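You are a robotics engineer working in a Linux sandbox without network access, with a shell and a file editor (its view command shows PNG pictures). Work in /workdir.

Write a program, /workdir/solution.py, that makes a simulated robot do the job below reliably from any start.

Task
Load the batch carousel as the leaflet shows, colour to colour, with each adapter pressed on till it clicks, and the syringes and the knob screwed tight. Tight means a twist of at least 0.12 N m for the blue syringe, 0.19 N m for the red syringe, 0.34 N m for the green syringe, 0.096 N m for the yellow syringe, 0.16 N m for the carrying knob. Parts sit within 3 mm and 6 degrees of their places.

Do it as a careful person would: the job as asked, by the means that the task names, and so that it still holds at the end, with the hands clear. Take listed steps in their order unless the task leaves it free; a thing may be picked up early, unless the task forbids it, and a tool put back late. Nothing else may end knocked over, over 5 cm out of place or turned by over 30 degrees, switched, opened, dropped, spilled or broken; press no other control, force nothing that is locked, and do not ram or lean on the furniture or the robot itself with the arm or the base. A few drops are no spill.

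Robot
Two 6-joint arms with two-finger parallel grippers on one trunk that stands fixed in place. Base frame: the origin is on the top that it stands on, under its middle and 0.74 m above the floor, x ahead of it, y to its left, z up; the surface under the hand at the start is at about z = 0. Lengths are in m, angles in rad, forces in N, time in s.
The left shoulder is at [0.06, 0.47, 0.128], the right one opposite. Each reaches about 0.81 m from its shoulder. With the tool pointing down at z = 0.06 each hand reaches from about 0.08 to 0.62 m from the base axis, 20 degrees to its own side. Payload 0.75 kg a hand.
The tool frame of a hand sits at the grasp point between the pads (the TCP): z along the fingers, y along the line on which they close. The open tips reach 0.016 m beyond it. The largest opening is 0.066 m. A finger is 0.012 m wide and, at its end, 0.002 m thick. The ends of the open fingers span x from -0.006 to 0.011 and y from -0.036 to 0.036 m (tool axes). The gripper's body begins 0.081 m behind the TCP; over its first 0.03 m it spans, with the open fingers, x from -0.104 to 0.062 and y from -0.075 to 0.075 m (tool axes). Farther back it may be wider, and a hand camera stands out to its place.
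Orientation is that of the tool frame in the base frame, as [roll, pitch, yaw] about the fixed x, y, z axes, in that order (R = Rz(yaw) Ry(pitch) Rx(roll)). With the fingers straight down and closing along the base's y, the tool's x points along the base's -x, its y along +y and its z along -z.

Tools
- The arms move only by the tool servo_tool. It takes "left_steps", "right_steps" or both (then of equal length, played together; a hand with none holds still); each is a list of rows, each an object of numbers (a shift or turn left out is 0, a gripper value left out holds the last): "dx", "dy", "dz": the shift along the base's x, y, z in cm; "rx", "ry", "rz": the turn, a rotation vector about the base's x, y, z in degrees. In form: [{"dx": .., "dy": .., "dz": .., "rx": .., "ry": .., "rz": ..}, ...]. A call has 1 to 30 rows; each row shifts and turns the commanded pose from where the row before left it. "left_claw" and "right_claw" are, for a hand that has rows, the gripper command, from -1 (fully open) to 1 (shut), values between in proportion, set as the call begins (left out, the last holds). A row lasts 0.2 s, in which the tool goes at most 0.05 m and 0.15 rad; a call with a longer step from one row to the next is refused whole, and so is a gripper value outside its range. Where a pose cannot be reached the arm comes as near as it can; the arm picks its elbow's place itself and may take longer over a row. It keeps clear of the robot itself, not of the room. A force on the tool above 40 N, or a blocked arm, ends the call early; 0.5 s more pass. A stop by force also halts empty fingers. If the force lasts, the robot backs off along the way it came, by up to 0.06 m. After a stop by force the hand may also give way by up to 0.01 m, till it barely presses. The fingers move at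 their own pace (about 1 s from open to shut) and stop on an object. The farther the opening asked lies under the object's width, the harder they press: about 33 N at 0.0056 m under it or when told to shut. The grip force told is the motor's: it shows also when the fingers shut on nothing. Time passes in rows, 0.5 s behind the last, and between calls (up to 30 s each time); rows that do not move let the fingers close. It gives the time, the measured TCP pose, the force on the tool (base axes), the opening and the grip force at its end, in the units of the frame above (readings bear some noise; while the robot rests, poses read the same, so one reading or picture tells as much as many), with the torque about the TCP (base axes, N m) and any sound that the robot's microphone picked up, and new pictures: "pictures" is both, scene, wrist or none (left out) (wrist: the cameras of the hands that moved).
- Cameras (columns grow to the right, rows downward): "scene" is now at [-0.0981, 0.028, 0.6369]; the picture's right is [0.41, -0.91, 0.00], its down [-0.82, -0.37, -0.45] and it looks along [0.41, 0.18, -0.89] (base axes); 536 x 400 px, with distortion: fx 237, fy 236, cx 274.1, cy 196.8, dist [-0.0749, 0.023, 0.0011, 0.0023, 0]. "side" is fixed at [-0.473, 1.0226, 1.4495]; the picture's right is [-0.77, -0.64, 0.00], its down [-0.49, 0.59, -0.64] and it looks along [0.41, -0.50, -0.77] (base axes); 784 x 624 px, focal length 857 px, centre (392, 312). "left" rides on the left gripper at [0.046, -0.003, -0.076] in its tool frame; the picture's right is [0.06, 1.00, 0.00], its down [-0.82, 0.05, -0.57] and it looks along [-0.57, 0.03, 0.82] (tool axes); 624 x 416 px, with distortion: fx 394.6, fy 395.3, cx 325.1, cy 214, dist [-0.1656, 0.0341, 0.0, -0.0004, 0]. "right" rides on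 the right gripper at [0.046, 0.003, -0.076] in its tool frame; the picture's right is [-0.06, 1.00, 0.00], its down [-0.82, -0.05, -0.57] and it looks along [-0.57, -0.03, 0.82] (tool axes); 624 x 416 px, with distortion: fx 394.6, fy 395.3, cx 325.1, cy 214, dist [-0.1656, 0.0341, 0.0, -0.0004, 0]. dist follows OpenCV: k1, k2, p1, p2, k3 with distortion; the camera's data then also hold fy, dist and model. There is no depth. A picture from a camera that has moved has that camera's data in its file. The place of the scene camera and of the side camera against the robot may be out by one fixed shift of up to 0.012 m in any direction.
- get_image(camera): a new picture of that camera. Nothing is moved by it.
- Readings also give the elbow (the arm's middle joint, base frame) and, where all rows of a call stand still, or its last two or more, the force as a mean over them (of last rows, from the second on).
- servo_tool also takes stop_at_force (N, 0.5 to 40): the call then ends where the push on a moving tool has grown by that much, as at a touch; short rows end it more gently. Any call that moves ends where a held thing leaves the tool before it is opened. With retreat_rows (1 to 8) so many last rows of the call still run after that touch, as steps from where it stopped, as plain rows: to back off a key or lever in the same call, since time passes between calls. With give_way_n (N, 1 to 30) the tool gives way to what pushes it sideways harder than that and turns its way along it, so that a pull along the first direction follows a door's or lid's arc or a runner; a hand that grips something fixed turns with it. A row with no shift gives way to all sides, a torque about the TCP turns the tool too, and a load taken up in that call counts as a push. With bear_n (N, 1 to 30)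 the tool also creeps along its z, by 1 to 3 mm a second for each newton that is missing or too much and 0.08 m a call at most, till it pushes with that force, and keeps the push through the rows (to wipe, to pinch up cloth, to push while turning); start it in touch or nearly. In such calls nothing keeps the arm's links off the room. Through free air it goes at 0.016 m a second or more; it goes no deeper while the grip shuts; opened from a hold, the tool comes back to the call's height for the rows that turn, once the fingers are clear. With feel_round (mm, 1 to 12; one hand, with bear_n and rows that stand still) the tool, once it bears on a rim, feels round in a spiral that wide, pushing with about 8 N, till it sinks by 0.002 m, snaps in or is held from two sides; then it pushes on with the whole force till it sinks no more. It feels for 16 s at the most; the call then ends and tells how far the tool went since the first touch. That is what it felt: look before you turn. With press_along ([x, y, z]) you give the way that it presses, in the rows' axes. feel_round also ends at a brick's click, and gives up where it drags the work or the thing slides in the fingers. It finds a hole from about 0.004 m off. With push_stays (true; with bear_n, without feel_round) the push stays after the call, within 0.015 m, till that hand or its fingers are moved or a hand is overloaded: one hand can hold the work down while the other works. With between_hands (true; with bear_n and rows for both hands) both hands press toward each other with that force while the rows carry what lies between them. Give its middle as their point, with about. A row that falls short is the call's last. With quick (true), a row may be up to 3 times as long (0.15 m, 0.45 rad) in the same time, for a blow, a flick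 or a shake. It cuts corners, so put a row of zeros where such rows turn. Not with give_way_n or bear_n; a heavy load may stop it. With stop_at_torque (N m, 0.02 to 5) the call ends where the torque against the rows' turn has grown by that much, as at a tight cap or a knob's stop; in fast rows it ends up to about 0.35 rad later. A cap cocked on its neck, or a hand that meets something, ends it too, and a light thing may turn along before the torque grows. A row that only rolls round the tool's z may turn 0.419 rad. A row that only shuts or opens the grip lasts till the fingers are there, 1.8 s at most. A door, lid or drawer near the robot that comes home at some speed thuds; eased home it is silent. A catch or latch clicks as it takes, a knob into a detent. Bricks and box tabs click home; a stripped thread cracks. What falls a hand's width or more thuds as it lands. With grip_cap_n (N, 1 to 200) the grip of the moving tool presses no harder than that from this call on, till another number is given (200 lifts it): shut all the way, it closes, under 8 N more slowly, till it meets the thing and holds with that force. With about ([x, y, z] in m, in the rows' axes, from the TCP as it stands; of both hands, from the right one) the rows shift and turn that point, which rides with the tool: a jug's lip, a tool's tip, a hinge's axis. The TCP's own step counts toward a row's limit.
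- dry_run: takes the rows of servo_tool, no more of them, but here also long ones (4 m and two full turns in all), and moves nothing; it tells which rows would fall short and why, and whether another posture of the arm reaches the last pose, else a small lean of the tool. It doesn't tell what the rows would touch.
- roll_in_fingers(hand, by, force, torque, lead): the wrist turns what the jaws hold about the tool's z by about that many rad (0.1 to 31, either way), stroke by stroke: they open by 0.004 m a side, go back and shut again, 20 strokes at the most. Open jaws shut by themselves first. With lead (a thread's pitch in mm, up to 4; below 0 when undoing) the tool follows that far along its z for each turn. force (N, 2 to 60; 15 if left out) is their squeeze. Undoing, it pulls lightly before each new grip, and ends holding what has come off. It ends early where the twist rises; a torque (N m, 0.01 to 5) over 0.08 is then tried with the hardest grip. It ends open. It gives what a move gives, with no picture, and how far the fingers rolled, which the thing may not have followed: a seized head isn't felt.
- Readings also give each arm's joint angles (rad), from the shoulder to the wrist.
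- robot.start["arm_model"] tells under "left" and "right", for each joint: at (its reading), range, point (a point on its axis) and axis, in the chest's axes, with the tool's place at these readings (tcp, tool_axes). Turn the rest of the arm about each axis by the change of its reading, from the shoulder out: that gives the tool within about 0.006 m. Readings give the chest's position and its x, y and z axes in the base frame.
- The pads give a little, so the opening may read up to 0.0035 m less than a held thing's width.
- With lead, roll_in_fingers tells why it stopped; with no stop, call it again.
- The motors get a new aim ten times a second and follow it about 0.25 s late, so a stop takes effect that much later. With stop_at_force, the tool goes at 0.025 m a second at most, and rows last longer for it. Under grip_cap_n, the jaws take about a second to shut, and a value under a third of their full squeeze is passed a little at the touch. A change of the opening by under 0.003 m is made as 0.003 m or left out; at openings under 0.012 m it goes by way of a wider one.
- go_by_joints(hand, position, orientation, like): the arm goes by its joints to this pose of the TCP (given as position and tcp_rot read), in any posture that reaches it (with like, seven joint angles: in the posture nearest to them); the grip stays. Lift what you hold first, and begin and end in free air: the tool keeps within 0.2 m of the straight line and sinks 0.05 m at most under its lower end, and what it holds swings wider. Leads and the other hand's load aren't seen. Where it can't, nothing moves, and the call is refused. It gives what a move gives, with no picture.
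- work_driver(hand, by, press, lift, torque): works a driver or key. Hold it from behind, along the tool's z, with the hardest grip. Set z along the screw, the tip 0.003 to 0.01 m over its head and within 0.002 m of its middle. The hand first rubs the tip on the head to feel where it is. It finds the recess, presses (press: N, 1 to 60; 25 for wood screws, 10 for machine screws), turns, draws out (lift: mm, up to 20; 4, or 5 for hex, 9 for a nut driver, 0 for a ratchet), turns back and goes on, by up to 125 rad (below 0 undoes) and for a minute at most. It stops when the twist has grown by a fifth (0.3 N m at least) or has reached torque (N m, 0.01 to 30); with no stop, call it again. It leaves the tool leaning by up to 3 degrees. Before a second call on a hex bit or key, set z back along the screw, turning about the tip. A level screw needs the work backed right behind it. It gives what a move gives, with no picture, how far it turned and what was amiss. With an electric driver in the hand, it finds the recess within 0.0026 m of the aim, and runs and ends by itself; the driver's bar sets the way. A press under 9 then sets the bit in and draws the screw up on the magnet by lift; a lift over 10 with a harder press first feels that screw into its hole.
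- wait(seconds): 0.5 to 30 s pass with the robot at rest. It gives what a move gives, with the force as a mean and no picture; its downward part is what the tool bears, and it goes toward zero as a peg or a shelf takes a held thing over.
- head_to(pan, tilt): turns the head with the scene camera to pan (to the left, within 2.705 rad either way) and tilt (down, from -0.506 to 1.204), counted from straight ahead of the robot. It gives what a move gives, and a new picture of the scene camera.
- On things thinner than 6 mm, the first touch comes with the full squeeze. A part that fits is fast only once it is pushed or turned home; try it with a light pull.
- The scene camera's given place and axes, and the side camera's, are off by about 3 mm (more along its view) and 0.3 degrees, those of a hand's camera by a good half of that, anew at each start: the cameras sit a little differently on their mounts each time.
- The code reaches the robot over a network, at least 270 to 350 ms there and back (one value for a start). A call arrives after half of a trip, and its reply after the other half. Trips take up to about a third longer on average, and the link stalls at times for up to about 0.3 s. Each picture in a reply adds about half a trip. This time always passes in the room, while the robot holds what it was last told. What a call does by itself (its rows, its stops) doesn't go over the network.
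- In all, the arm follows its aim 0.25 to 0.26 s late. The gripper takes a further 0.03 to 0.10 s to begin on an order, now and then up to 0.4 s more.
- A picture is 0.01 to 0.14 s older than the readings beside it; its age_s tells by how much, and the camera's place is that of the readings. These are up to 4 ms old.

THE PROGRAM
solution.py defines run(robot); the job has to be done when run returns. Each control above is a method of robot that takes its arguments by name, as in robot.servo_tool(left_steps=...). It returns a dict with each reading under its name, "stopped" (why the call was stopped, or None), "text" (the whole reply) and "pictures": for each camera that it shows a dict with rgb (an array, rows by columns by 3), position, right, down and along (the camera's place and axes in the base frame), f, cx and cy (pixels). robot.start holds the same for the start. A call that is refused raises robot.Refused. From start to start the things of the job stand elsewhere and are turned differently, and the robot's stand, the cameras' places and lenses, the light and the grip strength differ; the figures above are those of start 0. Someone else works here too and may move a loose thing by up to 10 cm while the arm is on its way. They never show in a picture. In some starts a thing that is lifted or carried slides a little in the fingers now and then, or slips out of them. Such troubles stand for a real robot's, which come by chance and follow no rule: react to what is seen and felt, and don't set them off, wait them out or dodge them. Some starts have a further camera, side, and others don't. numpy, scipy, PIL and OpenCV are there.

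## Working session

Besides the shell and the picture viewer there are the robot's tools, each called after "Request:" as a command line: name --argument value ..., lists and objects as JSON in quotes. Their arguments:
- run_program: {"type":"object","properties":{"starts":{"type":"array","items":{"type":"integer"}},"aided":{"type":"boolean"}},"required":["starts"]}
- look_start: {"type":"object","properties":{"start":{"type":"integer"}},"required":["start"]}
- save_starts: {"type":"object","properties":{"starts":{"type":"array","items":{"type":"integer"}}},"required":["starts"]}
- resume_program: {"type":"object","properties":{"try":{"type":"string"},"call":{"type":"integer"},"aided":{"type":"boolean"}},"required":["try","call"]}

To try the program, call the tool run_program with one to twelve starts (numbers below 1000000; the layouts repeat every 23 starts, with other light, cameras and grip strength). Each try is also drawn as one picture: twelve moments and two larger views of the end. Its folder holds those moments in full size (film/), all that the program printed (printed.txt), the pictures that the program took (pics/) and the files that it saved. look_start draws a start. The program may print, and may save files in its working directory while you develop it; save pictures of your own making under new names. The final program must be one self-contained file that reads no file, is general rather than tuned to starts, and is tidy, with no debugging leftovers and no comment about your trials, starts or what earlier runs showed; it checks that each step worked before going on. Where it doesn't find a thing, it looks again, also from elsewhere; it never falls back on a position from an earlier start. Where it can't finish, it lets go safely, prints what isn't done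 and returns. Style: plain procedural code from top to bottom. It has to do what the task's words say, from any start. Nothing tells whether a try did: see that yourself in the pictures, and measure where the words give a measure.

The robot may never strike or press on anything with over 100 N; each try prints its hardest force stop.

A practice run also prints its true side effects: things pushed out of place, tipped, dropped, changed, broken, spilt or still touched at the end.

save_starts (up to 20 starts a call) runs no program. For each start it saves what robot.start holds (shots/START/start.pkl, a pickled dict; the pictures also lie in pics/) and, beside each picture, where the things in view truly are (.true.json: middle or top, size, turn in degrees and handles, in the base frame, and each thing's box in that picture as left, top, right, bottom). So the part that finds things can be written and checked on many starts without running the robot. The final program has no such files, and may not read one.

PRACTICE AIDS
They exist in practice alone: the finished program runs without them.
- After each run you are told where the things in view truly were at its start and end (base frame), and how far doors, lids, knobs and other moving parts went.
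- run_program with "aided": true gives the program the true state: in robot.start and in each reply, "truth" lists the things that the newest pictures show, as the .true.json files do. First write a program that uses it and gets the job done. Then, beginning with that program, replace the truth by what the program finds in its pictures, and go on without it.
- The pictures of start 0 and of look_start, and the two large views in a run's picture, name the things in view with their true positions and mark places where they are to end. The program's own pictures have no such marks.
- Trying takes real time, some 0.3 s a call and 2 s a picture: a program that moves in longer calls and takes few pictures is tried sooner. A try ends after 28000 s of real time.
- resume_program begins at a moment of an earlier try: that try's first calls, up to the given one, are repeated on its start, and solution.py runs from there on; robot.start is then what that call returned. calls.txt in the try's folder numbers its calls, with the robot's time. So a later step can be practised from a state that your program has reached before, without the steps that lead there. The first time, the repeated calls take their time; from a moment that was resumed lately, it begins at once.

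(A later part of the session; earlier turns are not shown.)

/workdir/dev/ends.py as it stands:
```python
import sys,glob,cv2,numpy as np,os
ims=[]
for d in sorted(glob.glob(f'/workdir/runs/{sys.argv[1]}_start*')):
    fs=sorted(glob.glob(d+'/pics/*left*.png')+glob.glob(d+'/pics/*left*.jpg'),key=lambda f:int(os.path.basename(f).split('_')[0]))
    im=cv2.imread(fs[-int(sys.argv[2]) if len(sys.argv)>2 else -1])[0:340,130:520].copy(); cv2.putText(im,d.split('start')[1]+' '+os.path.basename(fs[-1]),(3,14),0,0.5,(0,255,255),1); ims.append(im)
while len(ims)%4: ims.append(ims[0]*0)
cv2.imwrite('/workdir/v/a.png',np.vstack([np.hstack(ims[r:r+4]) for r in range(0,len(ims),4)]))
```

Request:
run_program --starts '[209,210,211,213,216,217,218,222,224,225,227,229]'

```text
start 209: the program ran to its end; ended at 2172 s after 993 calls; force stops 0; side effects: none; picture: runs/043_start209/film.png
truly, at the start (base frame, m): batch carousel middle [0.291, 0.214, 0.024], turned 0.0 degrees; blue vial cup middle [0.144, 0.292, 0.012], turned 76.0 degrees; blue vial middle [0.385, 0.446, 0.029], turned 59.0 degrees; red vial cup middle [0.208, 0.436, 0.012], turned 79.0 degrees; red vial middle [0.313, 0.481, 0.029], turned 42.0 degrees; green vial cup middle [0.157, 0.367, 0.012], turned 147.0 degrees; green vial middle [0.443, 0.152, 0.029], turned 117.0 degrees; yellow vial cup middle [0.137, 0.216, 0.012], turned -172.0 degrees; yellow vial middle [0.07, 0.227, 0.029], turned 56.0 degrees; blue vial adapter middle [0.39, -0.144, 0.015], turned 98.0 degrees; blue syringe middle [0.31, -0.085, 0.009], turned -36.0 degrees; red vial adapter middle [0.138, 0.146, 0.015], turned 116.0 degrees; red syringe middle [0.53, -0.135, 0.009], turned -81.0 degrees; green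 vial adapter middle [0.257, 0.005, 0.015], turned 168.0 degrees; green syringe middle [0.153, -0.063, 0.009], turned -14.0 degrees; yellow vial adapter middle [0.144, 0.054, 0.015], turned -111.0 degrees
truly, at the end (base frame, m): batch carousel middle [0.291, 0.214, 0.024], turned 0.0 degrees; blue vial cup middle [0.245, 0.167, 0.03], turned 175.0 degrees; blue vial middle [0.245, 0.166, 0.052], turned 10.0 degrees; red vial cup middle [0.245, 0.261, 0.03], turned 54.0 degrees; red vial middle [0.245, 0.261, 0.052], turned 173.0 degrees; green vial cup middle [0.339, 0.26, 0.03], turned 92.0 degrees; green vial middle [0.34, 0.26, 0.052], turned 148.0 degrees; yellow vial cup middle [0.338, 0.166, 0.03], turned 63.0 degrees; yellow vial middle [0.339, 0.166, 0.052], turned -65.0 degrees; blue vial adapter middle [0.245, 0.166, 0.085], turned 163.0 degrees; blue syringe middle [0.244, 0.167, 0.142], turned 36.0 degrees; red vial adapter middle [0.245, 0.261, 0.085], turned -11.0 degrees; red syringe middle [0.246, 0.261, 0.142], turned 133.0 degrees; green vial adapter middle [0.339, 0.26, 0.085], turned -169.0 degrees; green syringe middle [0.339, 0.261, 0.142], turned 53.0 degrees; yellow vial adapter middle [0.339, 0.166, 0.085], turned 112.0 degrees
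The carousel is loaded.

start 210: the program ran to its end; ended at 2399 s after 1041 calls; force stops 0; side effects: none; picture: runs/043_start210/film.png
truly, at the start (base frame, m): batch carousel middle [0.386, 0.284, 0.024], turned 172.0 degrees; blue vial cup middle [0.393, 0.543, 0.012], turned 27.0 degrees; blue vial middle [0.199, 0.425, 0.029], turned 95.0 degrees; red vial cup middle [0.216, 0.255, 0.012], turned 173.0 degrees; red vial middle [0.13, 0.287, 0.029], turned 147.0 degrees; green vial cup middle [0.587, 0.53, 0.012], turned -178.0 degrees; green vial middle [0.352, 0.47, 0.029], turned -65.0 degrees; yellow vial cup middle [0.249, 0.495, 0.012], turned -121.0 degrees; yellow vial middle [0.475, 0.466, 0.029], turned -61.0 degrees; blue vial adapter middle [0.315, 0.093, 0.015], turned 18.0 degrees; blue syringe middle [0.394, -0.06, 0.009], turned 41.0 degrees; red vial adapter middle [0.371, -0.117, 0.015], turned -95.0 degrees; red syringe middle [0.335, -0.031, 0.009], turned -177.0 degrees; green vial adapter middle [0.263, 0.041, 0.015], turned -158.0 degrees; green syringe middle [0.234, -0.073, 0.009], turned 44.0 degrees; yellow vial adapter middle [0.082, 0.069, 0.015], turned 138.0 degrees
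truly, at the end (base frame, m): batch carousel middle [0.386, 0.287, 0.024], turned 174.0 degrees; blue vial cup middle [0.437, 0.328, 0.03], turned -35.0 degrees; blue vial middle [0.437, 0.327, 0.052], turned 66.0 degrees; red vial cup middle [0.427, 0.235, 0.03], turned -27.0 degrees; red vial middle [0.427, 0.235, 0.052], turned -90.0 degrees; green vial cup middle [0.334, 0.244, 0.03], turned -38.0 degrees; green vial middle [0.334, 0.244, 0.052], turned -132.0 degrees; yellow vial cup middle [0.345, 0.338, 0.03], turned 161.0 degrees; yellow vial middle [0.345, 0.339, 0.052], turned 155.0 degrees; blue vial adapter middle [0.437, 0.327, 0.085], turned 35.0 degrees; blue syringe middle [0.436, 0.327, 0.142], turned -123.0 degrees; red vial adapter middle [0.427, 0.235, 0.085], turned -31.0 degrees; red syringe middle [0.426, 0.235, 0.142], turned 94.0 degrees; green vial adapter middle [0.334, 0.244, 0.085], turned -177.0 degrees; green syringe middle [0.334, 0.245, 0.142], turned 32.0 degrees; yellow vial adapter middle [0.345, 0.339, 0.085], turned 99.0 degrees
the left hand does not see the yellow syringe in the right hand
The carousel is loaded.

start 211: the program ran to its end; ended at 2482 s after 1100 calls; force stops 0; side effects: none; picture: runs/043_start211/film.png
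truly, at the start (base frame, m): batch carousel middle [0.204, 0.183, 0.024], turned -173.0 degrees; blue vial cup middle [0.258, 0.34, 0.012], turned 30.0 degrees; blue vial middle [0.352, 0.165, 0.029], turned -102.0 degrees; red vial cup middle [0.36, 0.268, 0.012], turned 161.0 degrees; red vial middle [0.227, 0.434, 0.029], turned 171.0 degrees; green vial cup middle [0.406, 0.435, 0.012], turned -37.0 degrees; green vial middle [0.471, 0.466, 0.029], turned -107.0 degrees; yellow vial cup middle [0.187, 0.345, 0.012], turned -7.0 degrees; yellow vial middle [0.351, 0.371, 0.029], turned -120.0 degrees; blue vial adapter middle [0.587, -0.091, 0.015], turned -73.0 degrees; blue syringe middle [0.432, 0.263, 0.009], turned 19.0 degrees; red vial adapter middle [0.352, 0.097, 0.015], turned -37.0 degrees; red syringe middle [0.303, -0.075, 0.009], turned -68.0 degrees; green vial adapter middle [0.141, -0.007, 0.015], turned 4.0 degrees; green syringe middle [0.417, 0.125, 0.012], turned -178.0 degrees; yellow vial adapter middle [0.355, -0.144, 0.015], turned 173.0 degrees
truly, at the end (base frame, m): batch carousel middle [0.203, 0.183, 0.024], turned -174.0 degrees; blue vial cup middle [0.244, 0.234, 0.03], turned -66.0 degrees; blue vial middle [0.245, 0.234, 0.052], turned -43.0 degrees; red vial cup middle [0.255, 0.141, 0.03], turned -2.0 degrees; red vial middle [0.255, 0.141, 0.052], turned 64.0 degrees; green vial cup middle [0.162, 0.131, 0.03], turned 24.0 degrees; green vial middle [0.163, 0.131, 0.052], turned -87.0 degrees; yellow vial cup middle [0.151, 0.225, 0.03], turned -34.0 degrees; yellow vial middle [0.151, 0.224, 0.052], turned 43.0 degrees; blue vial adapter middle [0.245, 0.234, 0.085], turned 48.0 degrees; blue syringe middle [0.244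, 0.234, 0.142], turned -122.0 degrees; red vial adapter middle [0.255, 0.141, 0.085], turned -100.0 degrees; red syringe middle [0.254, 0.142, 0.142], turned 174.0 degrees; green vial adapter middle [0.163, 0.131, 0.085], turned 57.0 degrees; green syringe middle [0.163, 0.132, 0.142], turned -137.0 degrees; yellow vial adapter middle [0.151, 0.224, 0.085], turned 88.0 degrees
The carousel is loaded.

start 213: the program ran to its end; ended at 2194 s after 951 calls; force stops 0; side effects: none; picture: runs/043_start213/film.png
truly, at the start (base frame, m): batch carousel middle [0.29, 0.24, 0.024], turned -90.0 degrees; blue vial cup middle [0.34, 0.404, 0.012], turned 160.0 degrees; blue vial middle [0.425, 0.303, 0.029], turned -162.0 degrees; red vial cup middle [0.162, 0.095, 0.012], turned 49.0 degrees; red vial middle [0.483, 0.521, 0.029], turned 45.0 degrees; green vial cup middle [0.41, 0.504, 0.012], turned -99.0 degrees; green vial middle [0.249, 0.506, 0.029], turned 56.0 degrees; yellow vial cup middle [0.216, 0.441, 0.012], turned -11.0 degrees; yellow vial middle [0.446, 0.185, 0.029], turned 15.0 degrees; blue vial adapter middle [0.145, 0.264, 0.015], turned 99.0 degrees; blue syringe middle [0.51, -0.029, 0.009], turned 25.0 degrees; red vial adapter middle [0.251, -0.042, 0.015], turned -79.0 degrees; red syringe middle [0.163, -0.072, 0.009], turned -60.0 degrees; green vial adapter middle [0.304, 0.092, 0.015], turned 95.0 degrees; green syringe middle [0.337, -0.034, 0.009], turned -25.0 degrees; yellow vial adapter middle [0.207, 0.025, 0.015], turned -103.0 degrees
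truly, at the end (base frame, m): batch carousel middle [0.29, 0.24, 0.024], turned -90.0 degrees; blue vial cup middle [0.244, 0.286, 0.03], turned 125.0 degrees; blue vial middle [0.244, 0.286, 0.052], turned 16.0 degrees; red vial cup middle [0.338, 0.286, 0.03], turned -8.0 degrees; red vial middle [0.338, 0.285, 0.052], turned 59.0 degrees; green vial cup middle [0.337, 0.193, 0.03], turned 75.0 degrees; green vial middle [0.337, 0.192, 0.052], turned 176.0 degrees; yellow vial cup middle [0.244, 0.193, 0.03], turned 28.0 degrees; yellow vial middle [0.244, 0.193, 0.052], turned 34.0 degrees; blue vial adapter middle [0.244, 0.286, 0.085], turned -26.0 degrees; blue syringe middle [0.244, 0.286, 0.142], turned 134.0 degrees; red vial adapter middle [0.338, 0.285, 0.085], turned -35.0 degrees; red syringe middle [0.337, 0.286, 0.142], turned 54.0 degrees; green vial adapter middle [0.337, 0.192, 0.085], turned 15.0 degrees; green syringe middle [0.336, 0.192, 0.142], turned 177.0 degrees; yellow vial adapter middle [0.244, 0.193, 0.085], turned -67.0 degrees
the right arm was stopped: stopped in row 13 (right hand): the held thing left the tool; the commanded pose is now the measured one
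The carousel is loaded.

start 216: the program ran to its end; ended at 2293 s after 1025 calls; force stops 0; side effects: none; picture: runs/043_start216/film.png
truly, at the start (base frame, m): batch carousel middle [0.29, 0.19, 0.024], turned -90.0 degrees; blue vial cup middle [0.21, 0.434, 0.012], turned -89.0 degrees; blue vial middle [0.404, 0.367, 0.029], turned 179.0 degrees; red vial cup middle [0.02, 0.317, 0.012], turned 154.0 degrees; red vial middle [0.515, 0.451, 0.029], turned 178.0 degrees; green vial cup middle [0.44, 0.302, 0.012], turned 55.0 degrees; green vial middle [0.32, 0.343, 0.029], turned 11.0 degrees; yellow vial cup middle [0.29, 0.47, 0.012], turned -78.0 degrees; yellow vial middle [0.256, 0.351, 0.029], turned 68.0 degrees; blue vial adapter middle [0.111, 0.252, 0.015], turned -75.0 degrees; blue syringe middle [0.159, -0.038, 0.009], turned -161.0 degrees; red vial adapter middle [0.434, 0.173, 0.015], turned -85.0 degrees; red syringe middle [0.492, -0.08, 0.009], turned -30.0 degrees; green vial adapter middle [0.327, 0.019, 0.015], turned 108.0 degrees; green syringe middle [0.466, 0.081, 0.012], turned -75.0 degrees; yellow vial adapter middle [0.15, 0.03, 0.015], turned -62.0 degrees
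truly, at the end (base frame, m): batch carousel middle [0.29, 0.19, 0.024], turned -90.0 degrees; blue vial cup middle [0.243, 0.236, 0.03], turned -129.0 degrees; blue vial middle [0.244, 0.236, 0.052], turned -10.0 degrees; red vial cup middle [0.337, 0.237, 0.03], turned 108.0 degrees; red vial middle [0.338, 0.237, 0.052], turned -116.0 degrees; green vial cup middle [0.337, 0.143, 0.03], turned -108.0 degrees; green vial middle [0.337, 0.143, 0.052], turned 175.0 degrees; yellow vial cup middle [0.244, 0.143, 0.03], turned -60.0 degrees; yellow vial middle [0.245, 0.143, 0.052], turned 69.0 degrees; blue vial adapter middle [0.244, 0.236, 0.085], turned 140.0 degrees; blue syringe middle [0.244, 0.237, 0.142], turned 129.0 degrees; red vial adapter middle [0.337, 0.237, 0.085], turned -45.0 degrees; red syringe middle [0.337, 0.237, 0.142], turned 60.0 degrees; green vial adapter middle [0.337, 0.143, 0.085], turned 37.0 degrees; green syringe middle [0.336, 0.144, 0.142], turned 174.0 degrees; yellow vial adapter middle [0.245, 0.143, 0.085], turned -29.0 degrees
the right arm was stopped: stopped in row 4 (right hand): the held thing left the tool; the commanded pose is now the measured one
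The carousel is loaded.

start 217: the program ran to its end; ended at 2349 s after 1044 calls; force stops 0; side effects: none; picture: runs/043_start217/film.png
truly, at the start (base frame, m): batch carousel middle [0.357, 0.205, 0.024], turned -92.0 degrees; blue vial cup middle [0.5, 0.232, 0.012], turned -177.0 degrees; blue vial middle [0.243, 0.389, 0.029], turned 107.0 degrees; red vial cup middle [0.362, 0.383, 0.012], turned 17.0 degrees; red vial middle [0.493, 0.482, 0.029], turned 173.0 degrees; green vial cup middle [0.188, 0.453, 0.012], turned -110.0 degrees; green vial middle [0.156, 0.309, 0.029], turned 38.0 degrees; yellow vial cup middle [0.18, 0.19, 0.012], turned -16.0 degrees; yellow vial middle [0.481, 0.396, 0.029], turned 2.0 degrees; blue vial adapter middle [0.199, 0.061, 0.015], turned -36.0 degrees; blue syringe middle [0.338, -0.115, 0.009], turned 40.0 degrees; red vial adapter middle [0.146, 0.126, 0.015], turned 68.0 degrees; red syringe middle [0.457, -0.1, 0.016], turned -134.0 degrees; green vial adapter middle [0.259, -0.017, 0.015], turned 131.0 degrees; green syringe middle [0.59, -0.099, 0.009], turned 43.0 degrees; yellow vial adapter middle [0.256, -0.111, 0.015], turned -74.0 degrees
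truly, at the end (base frame, m): batch carousel middle [0.356, 0.206, 0.024], turned -91.0 degrees; blue vial cup middle [0.311, 0.253, 0.03], turned 175.0 degrees; blue vial middle [0.311, 0.252, 0.052], turned -80.0 degrees; red vial cup middle [0.404, 0.252, 0.03], turned -94.0 degrees; red vial middle [0.404, 0.251, 0.052], turned -85.0 degrees; green vial cup middle [0.403, 0.158, 0.03], turned -9.0 degrees; green vial middle [0.403, 0.158, 0.052], turned 152.0 degrees; yellow vial cup middle [0.309, 0.16, 0.03], turned 80.0 degrees; yellow vial middle [0.309, 0.159, 0.052], turned -40.0 degrees; blue vial adapter middle [0.311, 0.252, 0.085], turned -164.0 degrees; blue syringe middle [0.31, 0.253, 0.142], turned 144.0 degrees; red vial adapter middle [0.404, 0.251, 0.085], turned 113.0 degrees; red syringe middle [0.403, 0.252, 0.142], turned 62.0 degrees; green vial adapter middle [0.403, 0.158, 0.085], turned -105.0 degrees; green syringe middle [0.403, 0.158, 0.142], turned 101.0 degrees; yellow vial adapter middle [0.309, 0.159, 0.085], turned -56.0 degrees
The carousel is loaded.

start 218: the program ran to its end; ended at 2290 s after 1015 calls; force stops 0; side effects: none; picture: runs/043_start218/film.png
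truly, at the start (base frame, m): batch carousel middle [0.278, 0.189, 0.024], turned 90.0 degrees; blue vial cup middle [0.414, 0.352, 0.012], turned 24.0 degrees; blue vial middle [0.453, 0.457, 0.029], turned -26.0 degrees; red vial cup middle [0.275, 0.019, 0.012], turned -52.0 degrees; red vial middle [0.233, 0.367, 0.029], turned 131.0 degrees; green vial cup middle [0.114, 0.307, 0.012], turned 56.0 degrees; green vial middle [0.316, 0.376, 0.029], turned 87.0 degrees; yellow vial cup middle [0.215, 0.445, 0.012], turned 40.0 degrees; yellow vial middle [0.049, 0.262, 0.029], turned 19.0 degrees; blue vial adapter middle [0.157, -0.129, 0.015], turned -9.0 degrees; blue syringe middle [0.171, -0.003, 0.009], turned 30.0 degrees; red vial adapter middle [0.229, -0.122, 0.015], turned -39.0 degrees; red syringe middle [0.438, 0.182, 0.009], turned -144.0 degrees; green vial adapter middle [0.347, -0.096, 0.015], turned 34.0 degrees; green syringe middle [0.099, 0.138, 0.009], turned 81.0 degrees; yellow vial adapter middle [0.309, 0.326, 0.015], turned -20.0 degrees
truly, at the end (base frame, m): batch carousel middle [0.278, 0.189, 0.024], turned 90.0 degrees; blue vial cup middle [0.325, 0.143, 0.03], turned -142.0 degrees; blue vial middle [0.326, 0.143, 0.052], turned -156.0 degrees; red vial cup middle [0.232, 0.143, 0.03], turned 56.0 degrees; red vial middle [0.232, 0.142, 0.052], turned 120.0 degrees; green vial cup middle [0.231, 0.236, 0.03], turned 73.0 degrees; green vial middle [0.231, 0.235, 0.052], turned -117.0 degrees; yellow vial cup middle [0.325, 0.236, 0.03], turned -70.0 degrees; yellow vial middle [0.325, 0.235, 0.052], turned 102.0 degrees; blue vial adapter middle [0.326, 0.143, 0.085], turned -44.0 degrees; blue syringe middle [0.325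, 0.144, 0.142], turned 173.0 degrees; red vial adapter middle [0.232, 0.142, 0.085], turned -11.0 degrees; red syringe middle [0.231, 0.143, 0.142], turned 32.0 degrees; green vial adapter middle [0.231, 0.236, 0.085], turned -75.0 degrees; green syringe middle [0.23, 0.236, 0.142], turned 128.0 degrees; yellow vial adapter middle [0.325, 0.235, 0.085], turned 5.0 degrees
The carousel is loaded.

start 222: the program ran to its end; ended at 2066 s after 911 calls; force stops 0; side effects: none; picture: runs/043_start222/film.png
truly, at the start (base frame, m): batch carousel middle [0.309, 0.209, 0.024], turned -94.0 degrees; blue vial cup middle [0.176, 0.388, 0.012], turned 155.0 degrees; blue vial middle [0.397, 0.381, 0.029], turned 59.0 degrees; red vial cup middle [0.553, 0.463, 0.012], turned -70.0 degrees; red vial middle [0.477, 0.285, 0.029], turned -34.0 degrees; green vial cup middle [0.389, 0.446, 0.012], turned -88.0 degrees; green vial middle [0.282, 0.38, 0.029], turned 171.0 degrees; yellow vial cup middle [0.308, 0.473, 0.012], turned 161.0 degrees; yellow vial middle [0.486, 0.222, 0.029], turned -53.0 degrees; blue vial adapter middle [0.414, -0.15, 0.015], turned 12.0 degrees; blue syringe middle [0.539, -0.193, 0.009], turned 111.0 degrees; red vial adapter middle [0.35, -0.153, 0.015], turned 159.0 degrees; red syringe middle [0.322, 0.047, 0.009], turned -46.0 degrees; green vial adapter middle [0.214, -0.003, 0.015], turned -49.0 degrees; green syringe middle [0.262, -0.079, 0.009], turned 129.0 degrees; yellow vial adapter middle [0.161, 0.134, 0.015], turned -169.0 degrees
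truly, at the end (base frame, m): batch carousel middle [0.309, 0.209, 0.024], turned -94.0 degrees; blue vial cup middle [0.267, 0.26, 0.03], turned 130.0 degrees; blue vial middle [0.267, 0.259, 0.052], turned -137.0 degrees; red vial cup middle [0.646, 0.443, 0.012], turned -68.0 degrees; red vial middle [0.477, 0.285, 0.029], turned -34.0 degrees; green vial cup middle [0.352, 0.159, 0.03], turned 38.0 degrees; green vial middle [0.353, 0.158, 0.052], turned -113.0 degrees; yellow vial cup middle [0.259, 0.166, 0.03], turned -180.0 degrees; yellow vial middle [0.26, 0.165, 0.052], turned -21.0 degrees; blue vial adapter middle [0.267, 0.259, 0.085], turned -99.0 degrees; blue syringe middle [0.267, 0.26, 0.142], turned 133.0 degrees; red vial adapter middle [0.35, -0.153, 0.015], turned 159.0 degrees; red syringe middle [0.322, 0.047, 0.009], turned -46.0 degrees; green vial adapter middle [0.352, 0.158, 0.086], turned 71.0 degrees; green syringe middle [0.351, 0.159, 0.142], turned 90.0 degrees; yellow vial adapter middle [0.26, 0.166, 0.085], turned -70.0 degrees
the red cup has moved
no way to grip the red cup
no way to grip the red cup
no way to grip the red cup
no way to grip the red cup
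no way to grip the red cup
no way to grip the red cup
no way to grip the red cup
no way to grip the red cup
Not done: red cup, red vial, red adapter, red syringe

start 224: the program ran to its end; ended at 2440 s after 1113 calls; force stops 0; side effects: none; picture: runs/043_start224/film.png
truly, at the start (base frame, m): batch carousel middle [0.362, 0.224, 0.024], turned -1.0 degrees; blue vial cup middle [0.302, 0.377, 0.012], turned 177.0 degrees; blue vial middle [0.208, 0.292, 0.029], turned -135.0 degrees; red vial cup middle [0.311, 0.444, 0.012], turned -176.0 degrees; red vial middle [0.399, 0.378, 0.029], turned -111.0 degrees; green vial cup middle [0.107, 0.296, 0.012], turned 111.0 degrees; green vial middle [0.367, 0.479, 0.029], turned 105.0 degrees; yellow vial cup middle [0.193, 0.216, 0.012], turned -76.0 degrees; yellow vial middle [0.236, 0.367, 0.029], turned -150.0 degrees; blue vial adapter middle [0.579, -0.101, 0.015], turned 72.0 degrees; blue syringe middle [0.358, 0.036, 0.012], turned 123.0 degrees; red vial adapter middle [0.327, -0.076, 0.015], turned -158.0 degrees; red syringe middle [0.148, -0.041, 0.009], turned -47.0 degrees; green vial adapter middle [0.302, -0.002, 0.015], turned 68.0 degrees; green syringe middle [0.348, -0.033, 0.009], turned -81.0 degrees; yellow vial adapter middle [0.176, 0.098, 0.015], turned 169.0 degrees
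truly, at the end (base frame, m): batch carousel middle [0.361, 0.224, 0.024], turned -1.0 degrees; blue vial cup middle [0.315, 0.179, 0.03], turned -135.0 degrees; blue vial middle [0.315, 0.178, 0.052], turned -138.0 degrees; red vial cup middle [0.315, 0.272, 0.03], turned 134.0 degrees; red vial middle [0.315, 0.271, 0.052], turned 72.0 degrees; green vial cup middle [0.41, 0.271, 0.03], turned 50.0 degrees; green vial middle [0.41, 0.271, 0.052], turned 113.0 degrees; yellow vial cup middle [0.408, 0.177, 0.03], turned 84.0 degrees; yellow vial middle [0.408, 0.177, 0.052], turned -46.0 degrees; blue vial adapter middle [0.315, 0.178, 0.085], turned 83.0 degrees; blue syringe middle [0.314, 0.179, 0.142], turned -145.0 degrees; red vial adapter middle [0.315, 0.271, 0.085], turned 64.0 degrees; red syringe middle [0.314, 0.272, 0.142], turned 147.0 degrees; green vial adapter middle [0.41, 0.271, 0.085], turned 76.0 degrees; green syringe middle [0.409, 0.272, 0.142], turned -130.0 degrees; yellow vial adapter middle [0.408, 0.177, 0.085], turned -42.0 degrees
The carousel is loaded.

start 225: the program ran to its end; ended at 2238 s after 1007 calls; force stops 0; side effects: none; picture: runs/043_start225/film.png
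truly, at the start (base frame, m): batch carousel middle [0.34, 0.19, 0.024], turned -90.0 degrees; blue vial cup middle [0.367, 0.043, 0.012], turned -54.0 degrees; blue vial middle [0.247, 0.497, 0.029], turned 140.0 degrees; red vial cup middle [0.177, 0.223, 0.012], turned -149.0 degrees; red vial middle [0.488, 0.466, 0.029], turned -53.0 degrees; green vial cup middle [0.448, 0.367, 0.012], turned 61.0 degrees; green vial middle [0.383, 0.469, 0.029], turned 99.0 degrees; yellow vial cup middle [0.2, 0.383, 0.012], turned -122.0 degrees; yellow vial middle [0.338, 0.362, 0.029], turned -72.0 degrees; blue vial adapter middle [0.482, 0.266, 0.015], turned -35.0 degrees; blue syringe middle [0.376, -0.121, 0.009], turned -52.0 degrees; red vial adapter middle [0.48, 0.175, 0.015], turned -97.0 degrees; red syringe middle [0.243, -0.047, 0.009], turned -82.0 degrees; green vial adapter middle [0.236, -0.157, 0.015], turned 16.0 degrees; green syringe middle [0.55, -0.185, 0.009], turned 56.0 degrees; yellow vial adapter middle [0.266, 0.349, 0.015], turned -134.0 degrees
truly, at the end (base frame, m): batch carousel middle [0.339, 0.19, 0.024], turned -91.0 degrees; blue vial cup middle [0.292, 0.237, 0.03], turned -45.0 degrees; blue vial middle [0.293, 0.237, 0.052], turned -60.0 degrees; red vial cup middle [0.387, 0.236, 0.03], turned 112.0 degrees; red vial middle [0.387, 0.235, 0.052], turned -35.0 degrees; green vial cup middle [0.384, 0.143, 0.03], turned -117.0 degrees; green vial middle [0.384, 0.143, 0.052], turned -64.0 degrees; yellow vial cup middle [0.292, 0.144, 0.03], turned -61.0 degrees; yellow vial middle [0.293, 0.144, 0.052], turned -91.0 degrees; blue vial adapter middle [0.293, 0.237, 0.085], turned 142.0 degrees; blue syringe middle [0.293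, 0.237, 0.142], turned 134.0 degrees; red vial adapter middle [0.387, 0.236, 0.085], turned -95.0 degrees; red syringe middle [0.386, 0.236, 0.142], turned 51.0 degrees; green vial adapter middle [0.384, 0.143, 0.085], turned 10.0 degrees; green syringe middle [0.383, 0.143, 0.142], turned 177.0 degrees; yellow vial adapter middle [0.293, 0.144, 0.085], turned -143.0 degrees
The carousel is loaded.

start 227: the program ran to its end; ended at 2552 s after 1112 calls; force stops 0; side effects: none; picture: runs/043_start227/film.png
truly, at the start (base frame, m): batch carousel middle [0.259, 0.149, 0.024], turned 1.0 degrees; blue vial cup middle [0.313, 0.376, 0.012], turned -143.0 degrees; blue vial middle [0.217, 0.32, 0.029], turned -177.0 degrees; red vial cup middle [0.241, 0.391, 0.012], turned 161.0 degrees; red vial middle [0.39, 0.43, 0.029], turned -46.0 degrees; green vial cup middle [0.273, 0.476, 0.012], turned -28.0 degrees; green vial middle [0.533, 0.487, 0.029], turned 74.0 degrees; yellow vial cup middle [0.442, 0.152, 0.012], turned 16.0 degrees; yellow vial middle [0.402, 0.285, 0.029], turned -43.0 degrees; blue vial adapter middle [0.38, -0.148, 0.015], turned 45.0 degrees; blue syringe middle [0.295, -0.132, 0.009], turned 78.0 degrees; red vial adapter middle [0.316, -0.108, 0.015], turned -86.0 degrees; red syringe middle [0.513, -0.126, 0.009], turned 133.0 degrees; green vial adapter middle [0.336, 0.004, 0.015], turned -56.0 degrees; green syringe middle [0.166, -0.108, 0.009], turned -143.0 degrees; yellow vial adapter middle [0.279, -0.012, 0.015], turned 13.0 degrees
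truly, at the end (base frame, m): batch carousel middle [0.256, 0.15, 0.024], turned -1.0 degrees; blue vial cup middle [0.208, 0.105, 0.03], turned -99.0 degrees; blue vial middle [0.208, 0.104, 0.052], turned -169.0 degrees; red vial cup middle [0.209, 0.198, 0.03], turned 163.0 degrees; red vial middle [0.209, 0.197, 0.052], turned 106.0 degrees; green vial cup middle [0.303, 0.197, 0.03], turned 172.0 degrees; green vial middle [0.303, 0.197, 0.052], turned -27.0 degrees; yellow vial cup middle [0.301, 0.104, 0.03], turned -142.0 degrees; yellow vial middle [0.302, 0.103, 0.052], turned -149.0 degrees; blue vial adapter middle [0.208, 0.104, 0.085], turned 113.0 degrees; blue syringe middle [0.208, 0.104, 0.142], turned 36.0 degrees; red vial adapter middle [0.209, 0.197, 0.085], turned -151.0 degrees; red syringe middle [0.208, 0.198, 0.142], turned -60.0 degrees; green vial adapter middle [0.303, 0.197, 0.086], turned -22.0 degrees; green syringe middle [0.303, 0.199, 0.142], turned -128.0 degrees; yellow vial adapter middle [0.302, 0.103, 0.085], turned -62.0 degrees
the right arm was stopped: stopped in row 10 (right hand): the held thing left the tool; the commanded pose is now the measured one
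The carousel is loaded.

start 229: the program ran to its end; ended at 2467 s after 1041 calls; force stops 0; side effects: none; picture: runs/043_start229/film.png
truly, at the start (base frame, m): batch carousel middle [0.29, 0.19, 0.024], turned -90.0 degrees; blue vial cup middle [0.034, 0.333, 0.012], turned 79.0 degrees; blue vial middle [0.215, 0.41, 0.029], turned -115.0 degrees; red vial cup middle [0.195, 0.34, 0.012], turned -83.0 degrees; red vial middle [0.105, 0.25, 0.029], turned 108.0 degrees; green vial cup middle [0.398, 0.44, 0.012], turned 164.0 degrees; green vial middle [0.399, 0.359, 0.029], turned 78.0 degrees; yellow vial cup middle [0.294, 0.477, 0.012], turned 105.0 degrees; yellow vial middle [0.443, 0.132, 0.029], turned 19.0 degrees; blue vial adapter middle [0.083, 0.028, 0.015], turned 37.0 degrees; blue syringe middle [0.382, -0.062, 0.011], turned 163.0 degrees; red vial adapter middle [0.106, -0.071, 0.015], turned 135.0 degrees; red syringe middle [0.395, -0.108, 0.013], turned 158.0 degrees; green vial adapter middle [0.179, 0.003, 0.015], turned -11.0 degrees; green syringe middle [0.444, 0.224, 0.009], turned 156.0 degrees; yellow vial adapter middle [0.146, 0.061, 0.015], turned -136.0 degrees
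truly, at the end (base frame, m): batch carousel middle [0.288, 0.19, 0.024], turned -91.0 degrees; blue vial cup middle [0.243, 0.237, 0.03], turned 109.0 degrees; blue vial middle [0.243, 0.237, 0.052], turned 44.0 degrees; red vial cup middle [0.336, 0.235, 0.03], turned -143.0 degrees; red vial middle [0.337, 0.234, 0.052], turned 151.0 degrees; green vial cup middle [0.335, 0.142, 0.03], turned -29.0 degrees; green vial middle [0.335, 0.141, 0.052], turned -132.0 degrees; yellow vial cup middle [0.24, 0.144, 0.03], turned 145.0 degrees; yellow vial middle [0.24, 0.144, 0.052], turned 19.0 degrees; blue vial adapter middle [0.243, 0.237, 0.085], turned -164.0 degrees; blue syringe middle [0.242, 0.238, 0.142], turned 130.0 degrees; red vial adapter middle [0.336, 0.235, 0.085], turned -144.0 degrees; red syringe middle [0.335, 0.236, 0.142], turned 61.0 degrees; green vial adapter middle [0.335, 0.142, 0.085], turned -78.0 degrees; green syringe middle [0.335, 0.142, 0.142], turned 175.0 degrees; yellow vial adapter middle [0.24, 0.144, 0.085], turned -106.0 degrees
the red syringe did not go home
The carousel is loaded.
```

```bash
cd /workdir/dev; python3 ends.py 043; ls /workdir/runs/043_start222 /workdir/runs/043_start222/film | head -40; ls
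```

```text
/workdir/runs/043_start222:
calls.txt
film
film.png
pics
printed.txt
solution.py

/workdir/runs/043_start222/film:
00_0s.png
01_51s.png
02_110s.png
03_182s.png
04_286s.png
05_463s.png
06_729s.png
07_901s.png
08_1114s.png
09_1376s.png
10_1696s.png
11_2066s.png
__pycache__
a1.py
a10.py
a11.py
a12.py
a13.py
a14.py
a15.py
a16.py
a17.py
a18.py
a19.py
a2.py
a20.py
a21.py
a22.py
a23.py
a3.pkl
a3.py
a4.pkl
a4.py
a5.py
a6.py
a7.pkl
a7.py
a8.py
a9.pkl
a9.py
b1.py
b2.py
b3.py
b4.py
b5.py
build.py
bundle.py
crop.py
dbg.py
drv.py
e1.py
e2.py
e3.py
e4.py
e5.py
e6.py
ed.py
ends.py
grid.py
kin0.py
kin1.py
lay.py
lg.py
lib.py
mont.py
names.py
off.py
replay.py
sv.py
t1.py
t10.py
t11.py
t12.py
t13.py
t14.py
t2.py
t20.py
t21.py
t22.py
t23.py
t24.py
t3.py
t4.py
t5.py
t6.py
t7.py
t8.py
t9.py
tr.py
u1.py
u2.py
u3.py
u4.py
u5.py
u6.py
v1.py
v10.py
v11.py
v12.py
v13.py
v14.py
v15.py
v16.py
v17.py
v18.py
v19.py
v2.py
v20.py
v21.py
v22.py
v23.py
v24.py
v25.py
v26.py
v27.py
v28.py
v29.py
v3.py
v30.py
v31.py
v32.py
v33.py
v4.py
v5.py
v6.py
v7.py
v8.py
v9.py
vis0.py
whole.py
x1.py
xbase.py
```

View /workdir/v/a.png

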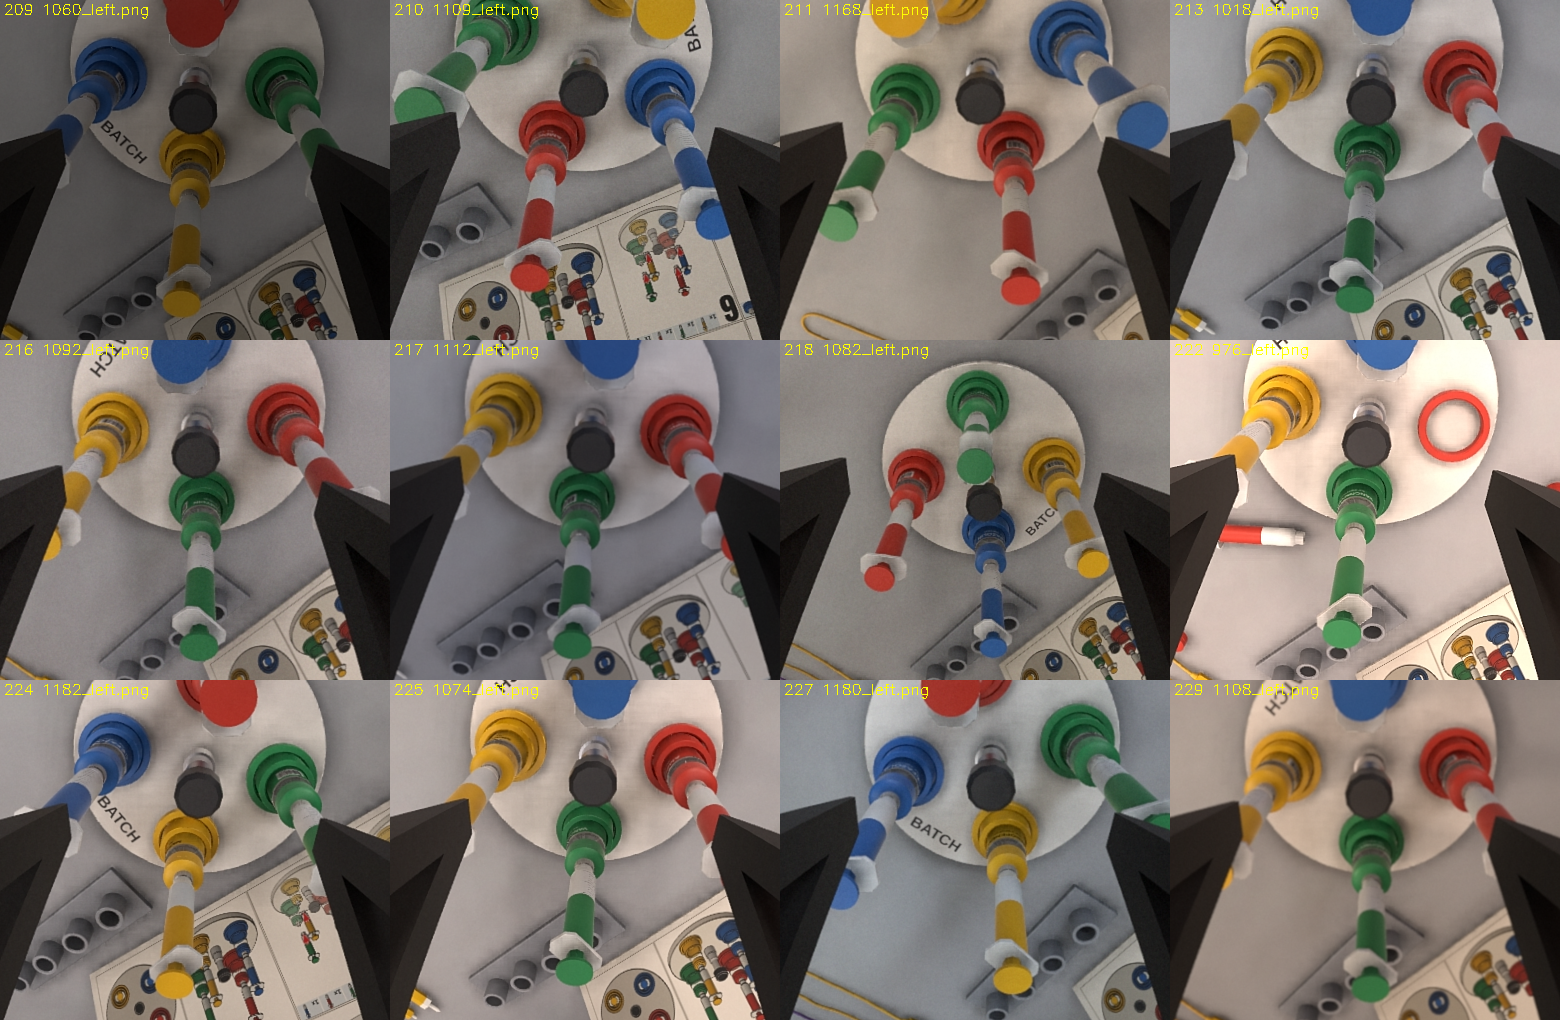

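View /workdir/runs/043_start222/film.png

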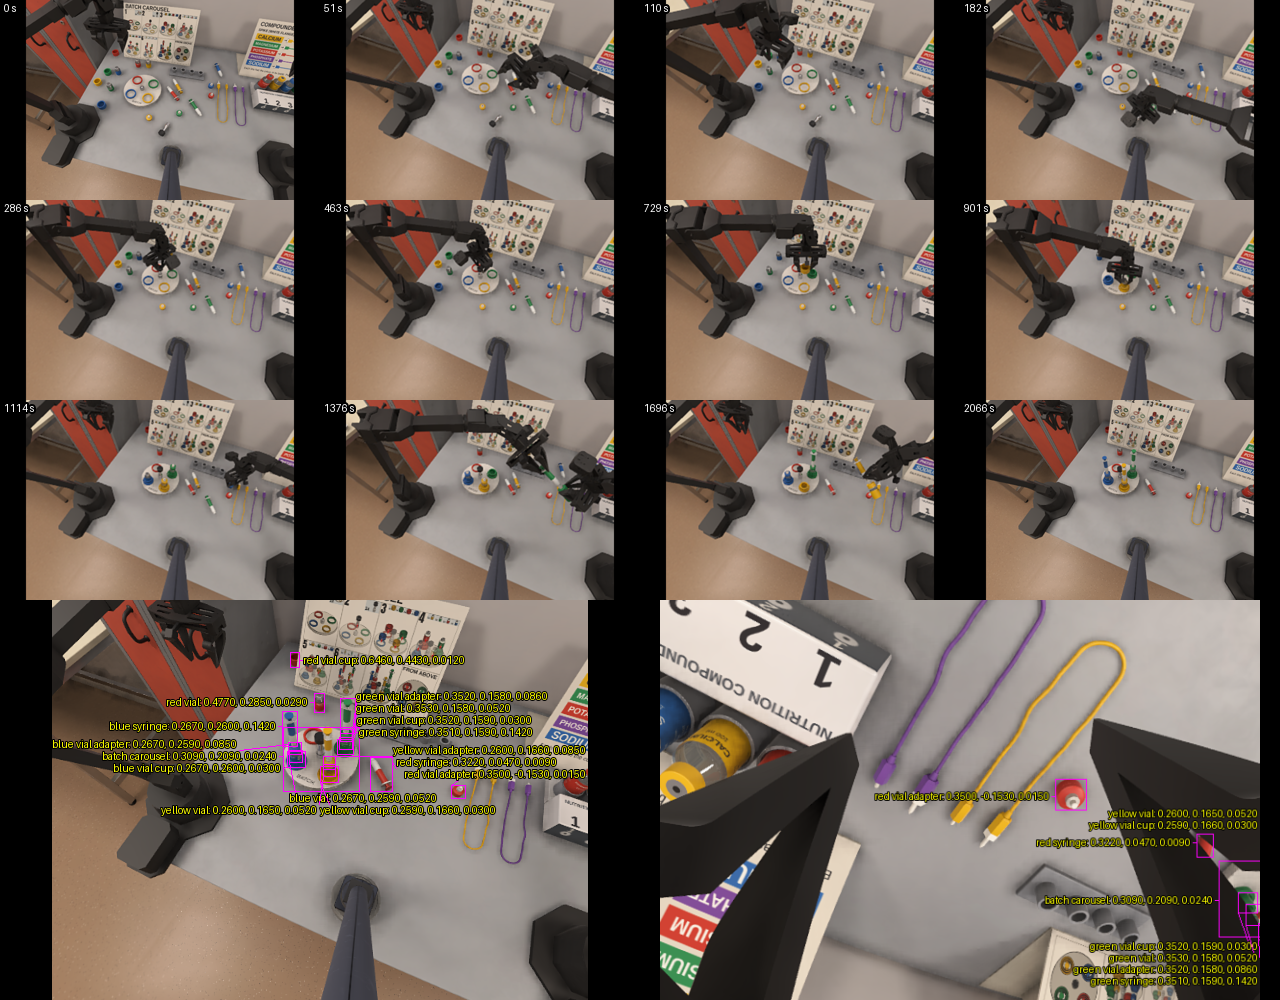

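```bash
cd /workdir/runs/043_start222; grep -n -E "get_image|head_to|dry_run" calls.txt | sed -n 30,75p | cut -c1-140; ls pics | sed -n 30,90p | tr '\n' ' '; cat /workdir/dev/replay.py | head -60; cat /workdir/dev/mont.py
```

```text
64:64 153.5 s get_image
66:66 157.0 s get_image
68:68 162.2 s dry_run
70:70 167.6 s get_image
71:71 168.6 s dry_run
76:76 177.0 s get_image
80:80 184.6 s get_image
83:83 192.5 s get_image
85:85 198.0 s get_image
87:87 201.1 s get_image
100:100 230.2 s get_image
102:102 234.6 s get_image
111:111 253.3 s get_image
125:125 302.7 s get_image
135:135 343.0 s get_image
148:148 392.4 s get_image
158:158 433.4 s get_image
168:168 472.9 s get_image
181:181 526.3 s get_image
208:208 582.2 s get_image
210:210 588.6 s get_image
215:215 597.0 s get_image
219:219 604.8 s get_image
222:222 616.9 s get_image
230:230 634.8 s get_image
234:234 640.4 s get_image
237:237 652.4 s get_image
241:241 658.2 s get_image
246:246 667.6 s get_image
248:248 674.9 s get_image
250:250 678.5 s get_image
252:252 684.8 s get_image
254:254 688.7 s get_image
256:256 696.4 s get_image
258:258 699.6 s get_image
262:262 709.7 s get_image
266:266 715.5 s get_image
270:270 723.0 s get_image
273:273 732.1 s get_image
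278:278 741.5 s get_image
282:282 748.7 s get_image
283:283 749.6 s dry_run
284:284 750.0 s dry_run
285:285 750.3 s dry_run
286:286 750.8 s dry_run
287:287 751.1 s dry_run
031_right.png 034_right.json 034_right.png 038_left.json 038_left.png 041_left.json 041_left.png 043_left.json 043_left.png 046_left.json 046_left.png 049_left.json 049_left.png 052_left.json 052_left.png 054_left.json 054_left.png 057_left.json 057_left.png 059_left.json 059_left.png 062_left.json 062_left.png 065_left.json 065_left.png 067_left.json 067_left.png 070_left.json 070_left.png 074_right.json 074_right.png 076_right.json 076_right.png 079_right.json 079_right.png 081_right.json 081_right.png 084_right.json 084_right.png 086_right.json 086_right.png 091_right.json 091_right.png 098_right.json 098_right.png 103_right.json 103_right.png 107_right.json 107_right.png 109_left.json 109_left.png 111_left.json 111_left.png 127_left.json 127_left.png 129_left.json 129_left.png 139_left.json 139_left.png 157_left.json 157_left.png """replay.py RUN...: replays each step of a run with its own program, and saves the state before each picture"""
import sys,re,pickle,os,glob,copy,builtins
def one(d):
    d='/workdir/runs/'+d; G={}; exec(compile(open(d+'/solution.py').read(),'s','exec'),G); G['print']=lambda *a,**k:None
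    f=open(d+'/log.pkl','rb'); pos=[]
    while True:
        p=f.tell()
        try: pickle.load(f)
        except Exception: break
        pos.append(p)
    class Off(BaseException): pass
    class Fake:
        class Refused(Exception): pass
        def __init__(s,n): s.n=n; s.tag=''
        def __getattr__(s,name):
            def call(**k):
                s.n+=1
                if s.n>=len(pos): raise Off()
                f.seek(pos[s.n]); nm,t,kk,r=pickle.load(f)
                if nm!=name: raise Off()
                if name=='get_image': out[s.n]=(s.tag,copy.deepcopy({k:v for k,v in G['state'].items() if k not in('robot','upright','reading')}))
                if r.get('pictures'): r['pictures']={c:G['pic'](r,c) for c in r['pictures']}
                return r
            return call
    out={}; off=0
    for m in re.finditer(r'^(\w+ \w+|knob) (\d+) \d+$',open(d+'/dbg.txt').read(),re.M):
        n=int(m.group(2))
        if not os.path.exists(f'{d}/state_{n}.pkl'): continue
        S=G['state']; S.clear(); S.update(pickle.load(open(f'{d}/state_{n}.pkl','rb'))); S['robot']=Fake(n); S['longest']=1e9; S['most']=99
        try: G['attempt'](G['try_part'],m.group(1).split()[-1],G['named'](m.group(1)))
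        except (Off,KeyError): off+=1
    pickle.dump(out,open(d+'/before.pkl','wb')); print(d,len(out),'off',off,flush=True)
for d in sys.argv[1:]: one(d)
import pickle,sys,numpy as np,cv2,os
ims=[];
for s in range(23):
    st=pickle.load(open(f'shots/{s}/start.pkl','rb'))
    im=st['pictures']['scene']['rgb'][:,:,::-1].copy()
    cv2.putText(im,str(s)+' '+('side' if 'side' in st['pictures'] else ''),(5,390),0,0.8,(0,255,255),2)
    ims.append(im)
    print(s,st['left_position'],st['right_position'],st['head pan, tilt'],st['pictures']['scene']['position'],st['pictures']['scene']['f'],st['pictures']['left']['f'],st['arm_model']['left']['point'][1],st['arm_model']['right']['point'][1],st['chest position'], st['pictures']['left']['rgb'].shape, st['pictures']['scene']['rgb'].shape)
ims=[cv2.resize(i,(536,400)) for i in ims]
ims.append(ims[0]*0)
for k in range(2):
    cv2.imwrite(f'v/m{k}.png',np.vstack([np.hstack(ims[k*12+r*3:k*12+r*3+3]) for r in range(4)]))
```

```bash
cd /workdir/runs/043_start222; sed -n 236,300p calls.txt | tr '\n' ';' ; echo; ls pics | grep png | awk -F_ '$1>=280 && $1<=370' | tr '\n' ' '; python3 - <<'E'
import cv2,glob,numpy as np,json
fs=[f for f in sorted(glob.glob('pics/*_left.png')) if 285<=int(f[5:].split('_')[0])<=345]
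ims=[]
for f in fs[:16]:
    im=cv2.imread(f); im=cv2.resize(im,(390,260)); cv2.putText(im,f[5:],(4,16),0,.55,(0,255,255),2); ims.append(im)
while len(ims)%4: ims.append(ims[0]*0)
cv2.imwrite('/workdir/v/b.png',np.vstack([np.hstack(ims[i:i+4]) for i in range(0,len(ims),4)]))
E
```

```text
236 652.0 s servo_tool;237 652.4 s get_image;238 654.0 s servo_tool;239 655.6 s servo_tool;240 657.9 s servo_tool;241 658.2 s get_image;242 660.3 s wait;243 661.5 s servo_tool;244 663.9 s servo_tool;245 667.3 s servo_tool;246 667.6 s get_image;247 674.6 s servo_tool;248 674.9 s get_image;249 678.2 s servo_tool;250 678.5 s get_image;251 684.4 s servo_tool;252 684.8 s get_image;253 688.3 s servo_tool;254 688.7 s get_image;255 696.1 s servo_tool;256 696.4 s get_image;257 699.3 s servo_tool;258 699.6 s get_image;259 702.8 s wait;260 706.9 s servo_tool;261 709.4 s servo_tool;262 709.7 s get_image;263 711.4 s servo_tool;264 713.0 s servo_tool;265 715.2 s servo_tool;266 715.5 s get_image;267 718.3 s servo_tool;268 720.0 s servo_tool;269 722.6 s servo_tool;270 723.0 s get_image;271 729.3 s servo_tool;272 731.7 s servo_tool;273 732.1 s get_image;274 734.6 s servo_tool;275 737.3 s servo_tool;276 739.5 s servo_tool;277 741.2 s servo_tool;278 741.5 s get_image;279 743.8 s servo_tool;280 746.4 s servo_tool;281 748.4 s servo_tool;282 748.7 s get_image;283 749.6 s dry_run;284 750.0 s dry_run;285 750.3 s dry_run;286 750.8 s dry_run;287 751.1 s dry_run;288 751.5 s dry_run;289 751.8 s dry_run;290 752.1 s dry_run;291 752.5 s dry_run;292 752.8 s dry_run;293 753.2 s dry_run;294 756.5 s servo_tool;295 756.8 s get_image;296 757.6 s dry_run;297 757.9 s dry_run;298 758.2 s dry_run;299 758.6 s dry_run;300 759.0 s dry_run;
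281_left.png 286_left.png 291_left.png 293_left.png 295_left.png 297_left.png 300_left.png 302_left.png 304_left.png 308_left.png 312_left.png 316_left.png 320_left.png 325_left.png 329_left.png 342_left.png 357_left.png 362_left.png 364_left.png 370_left.png 
```

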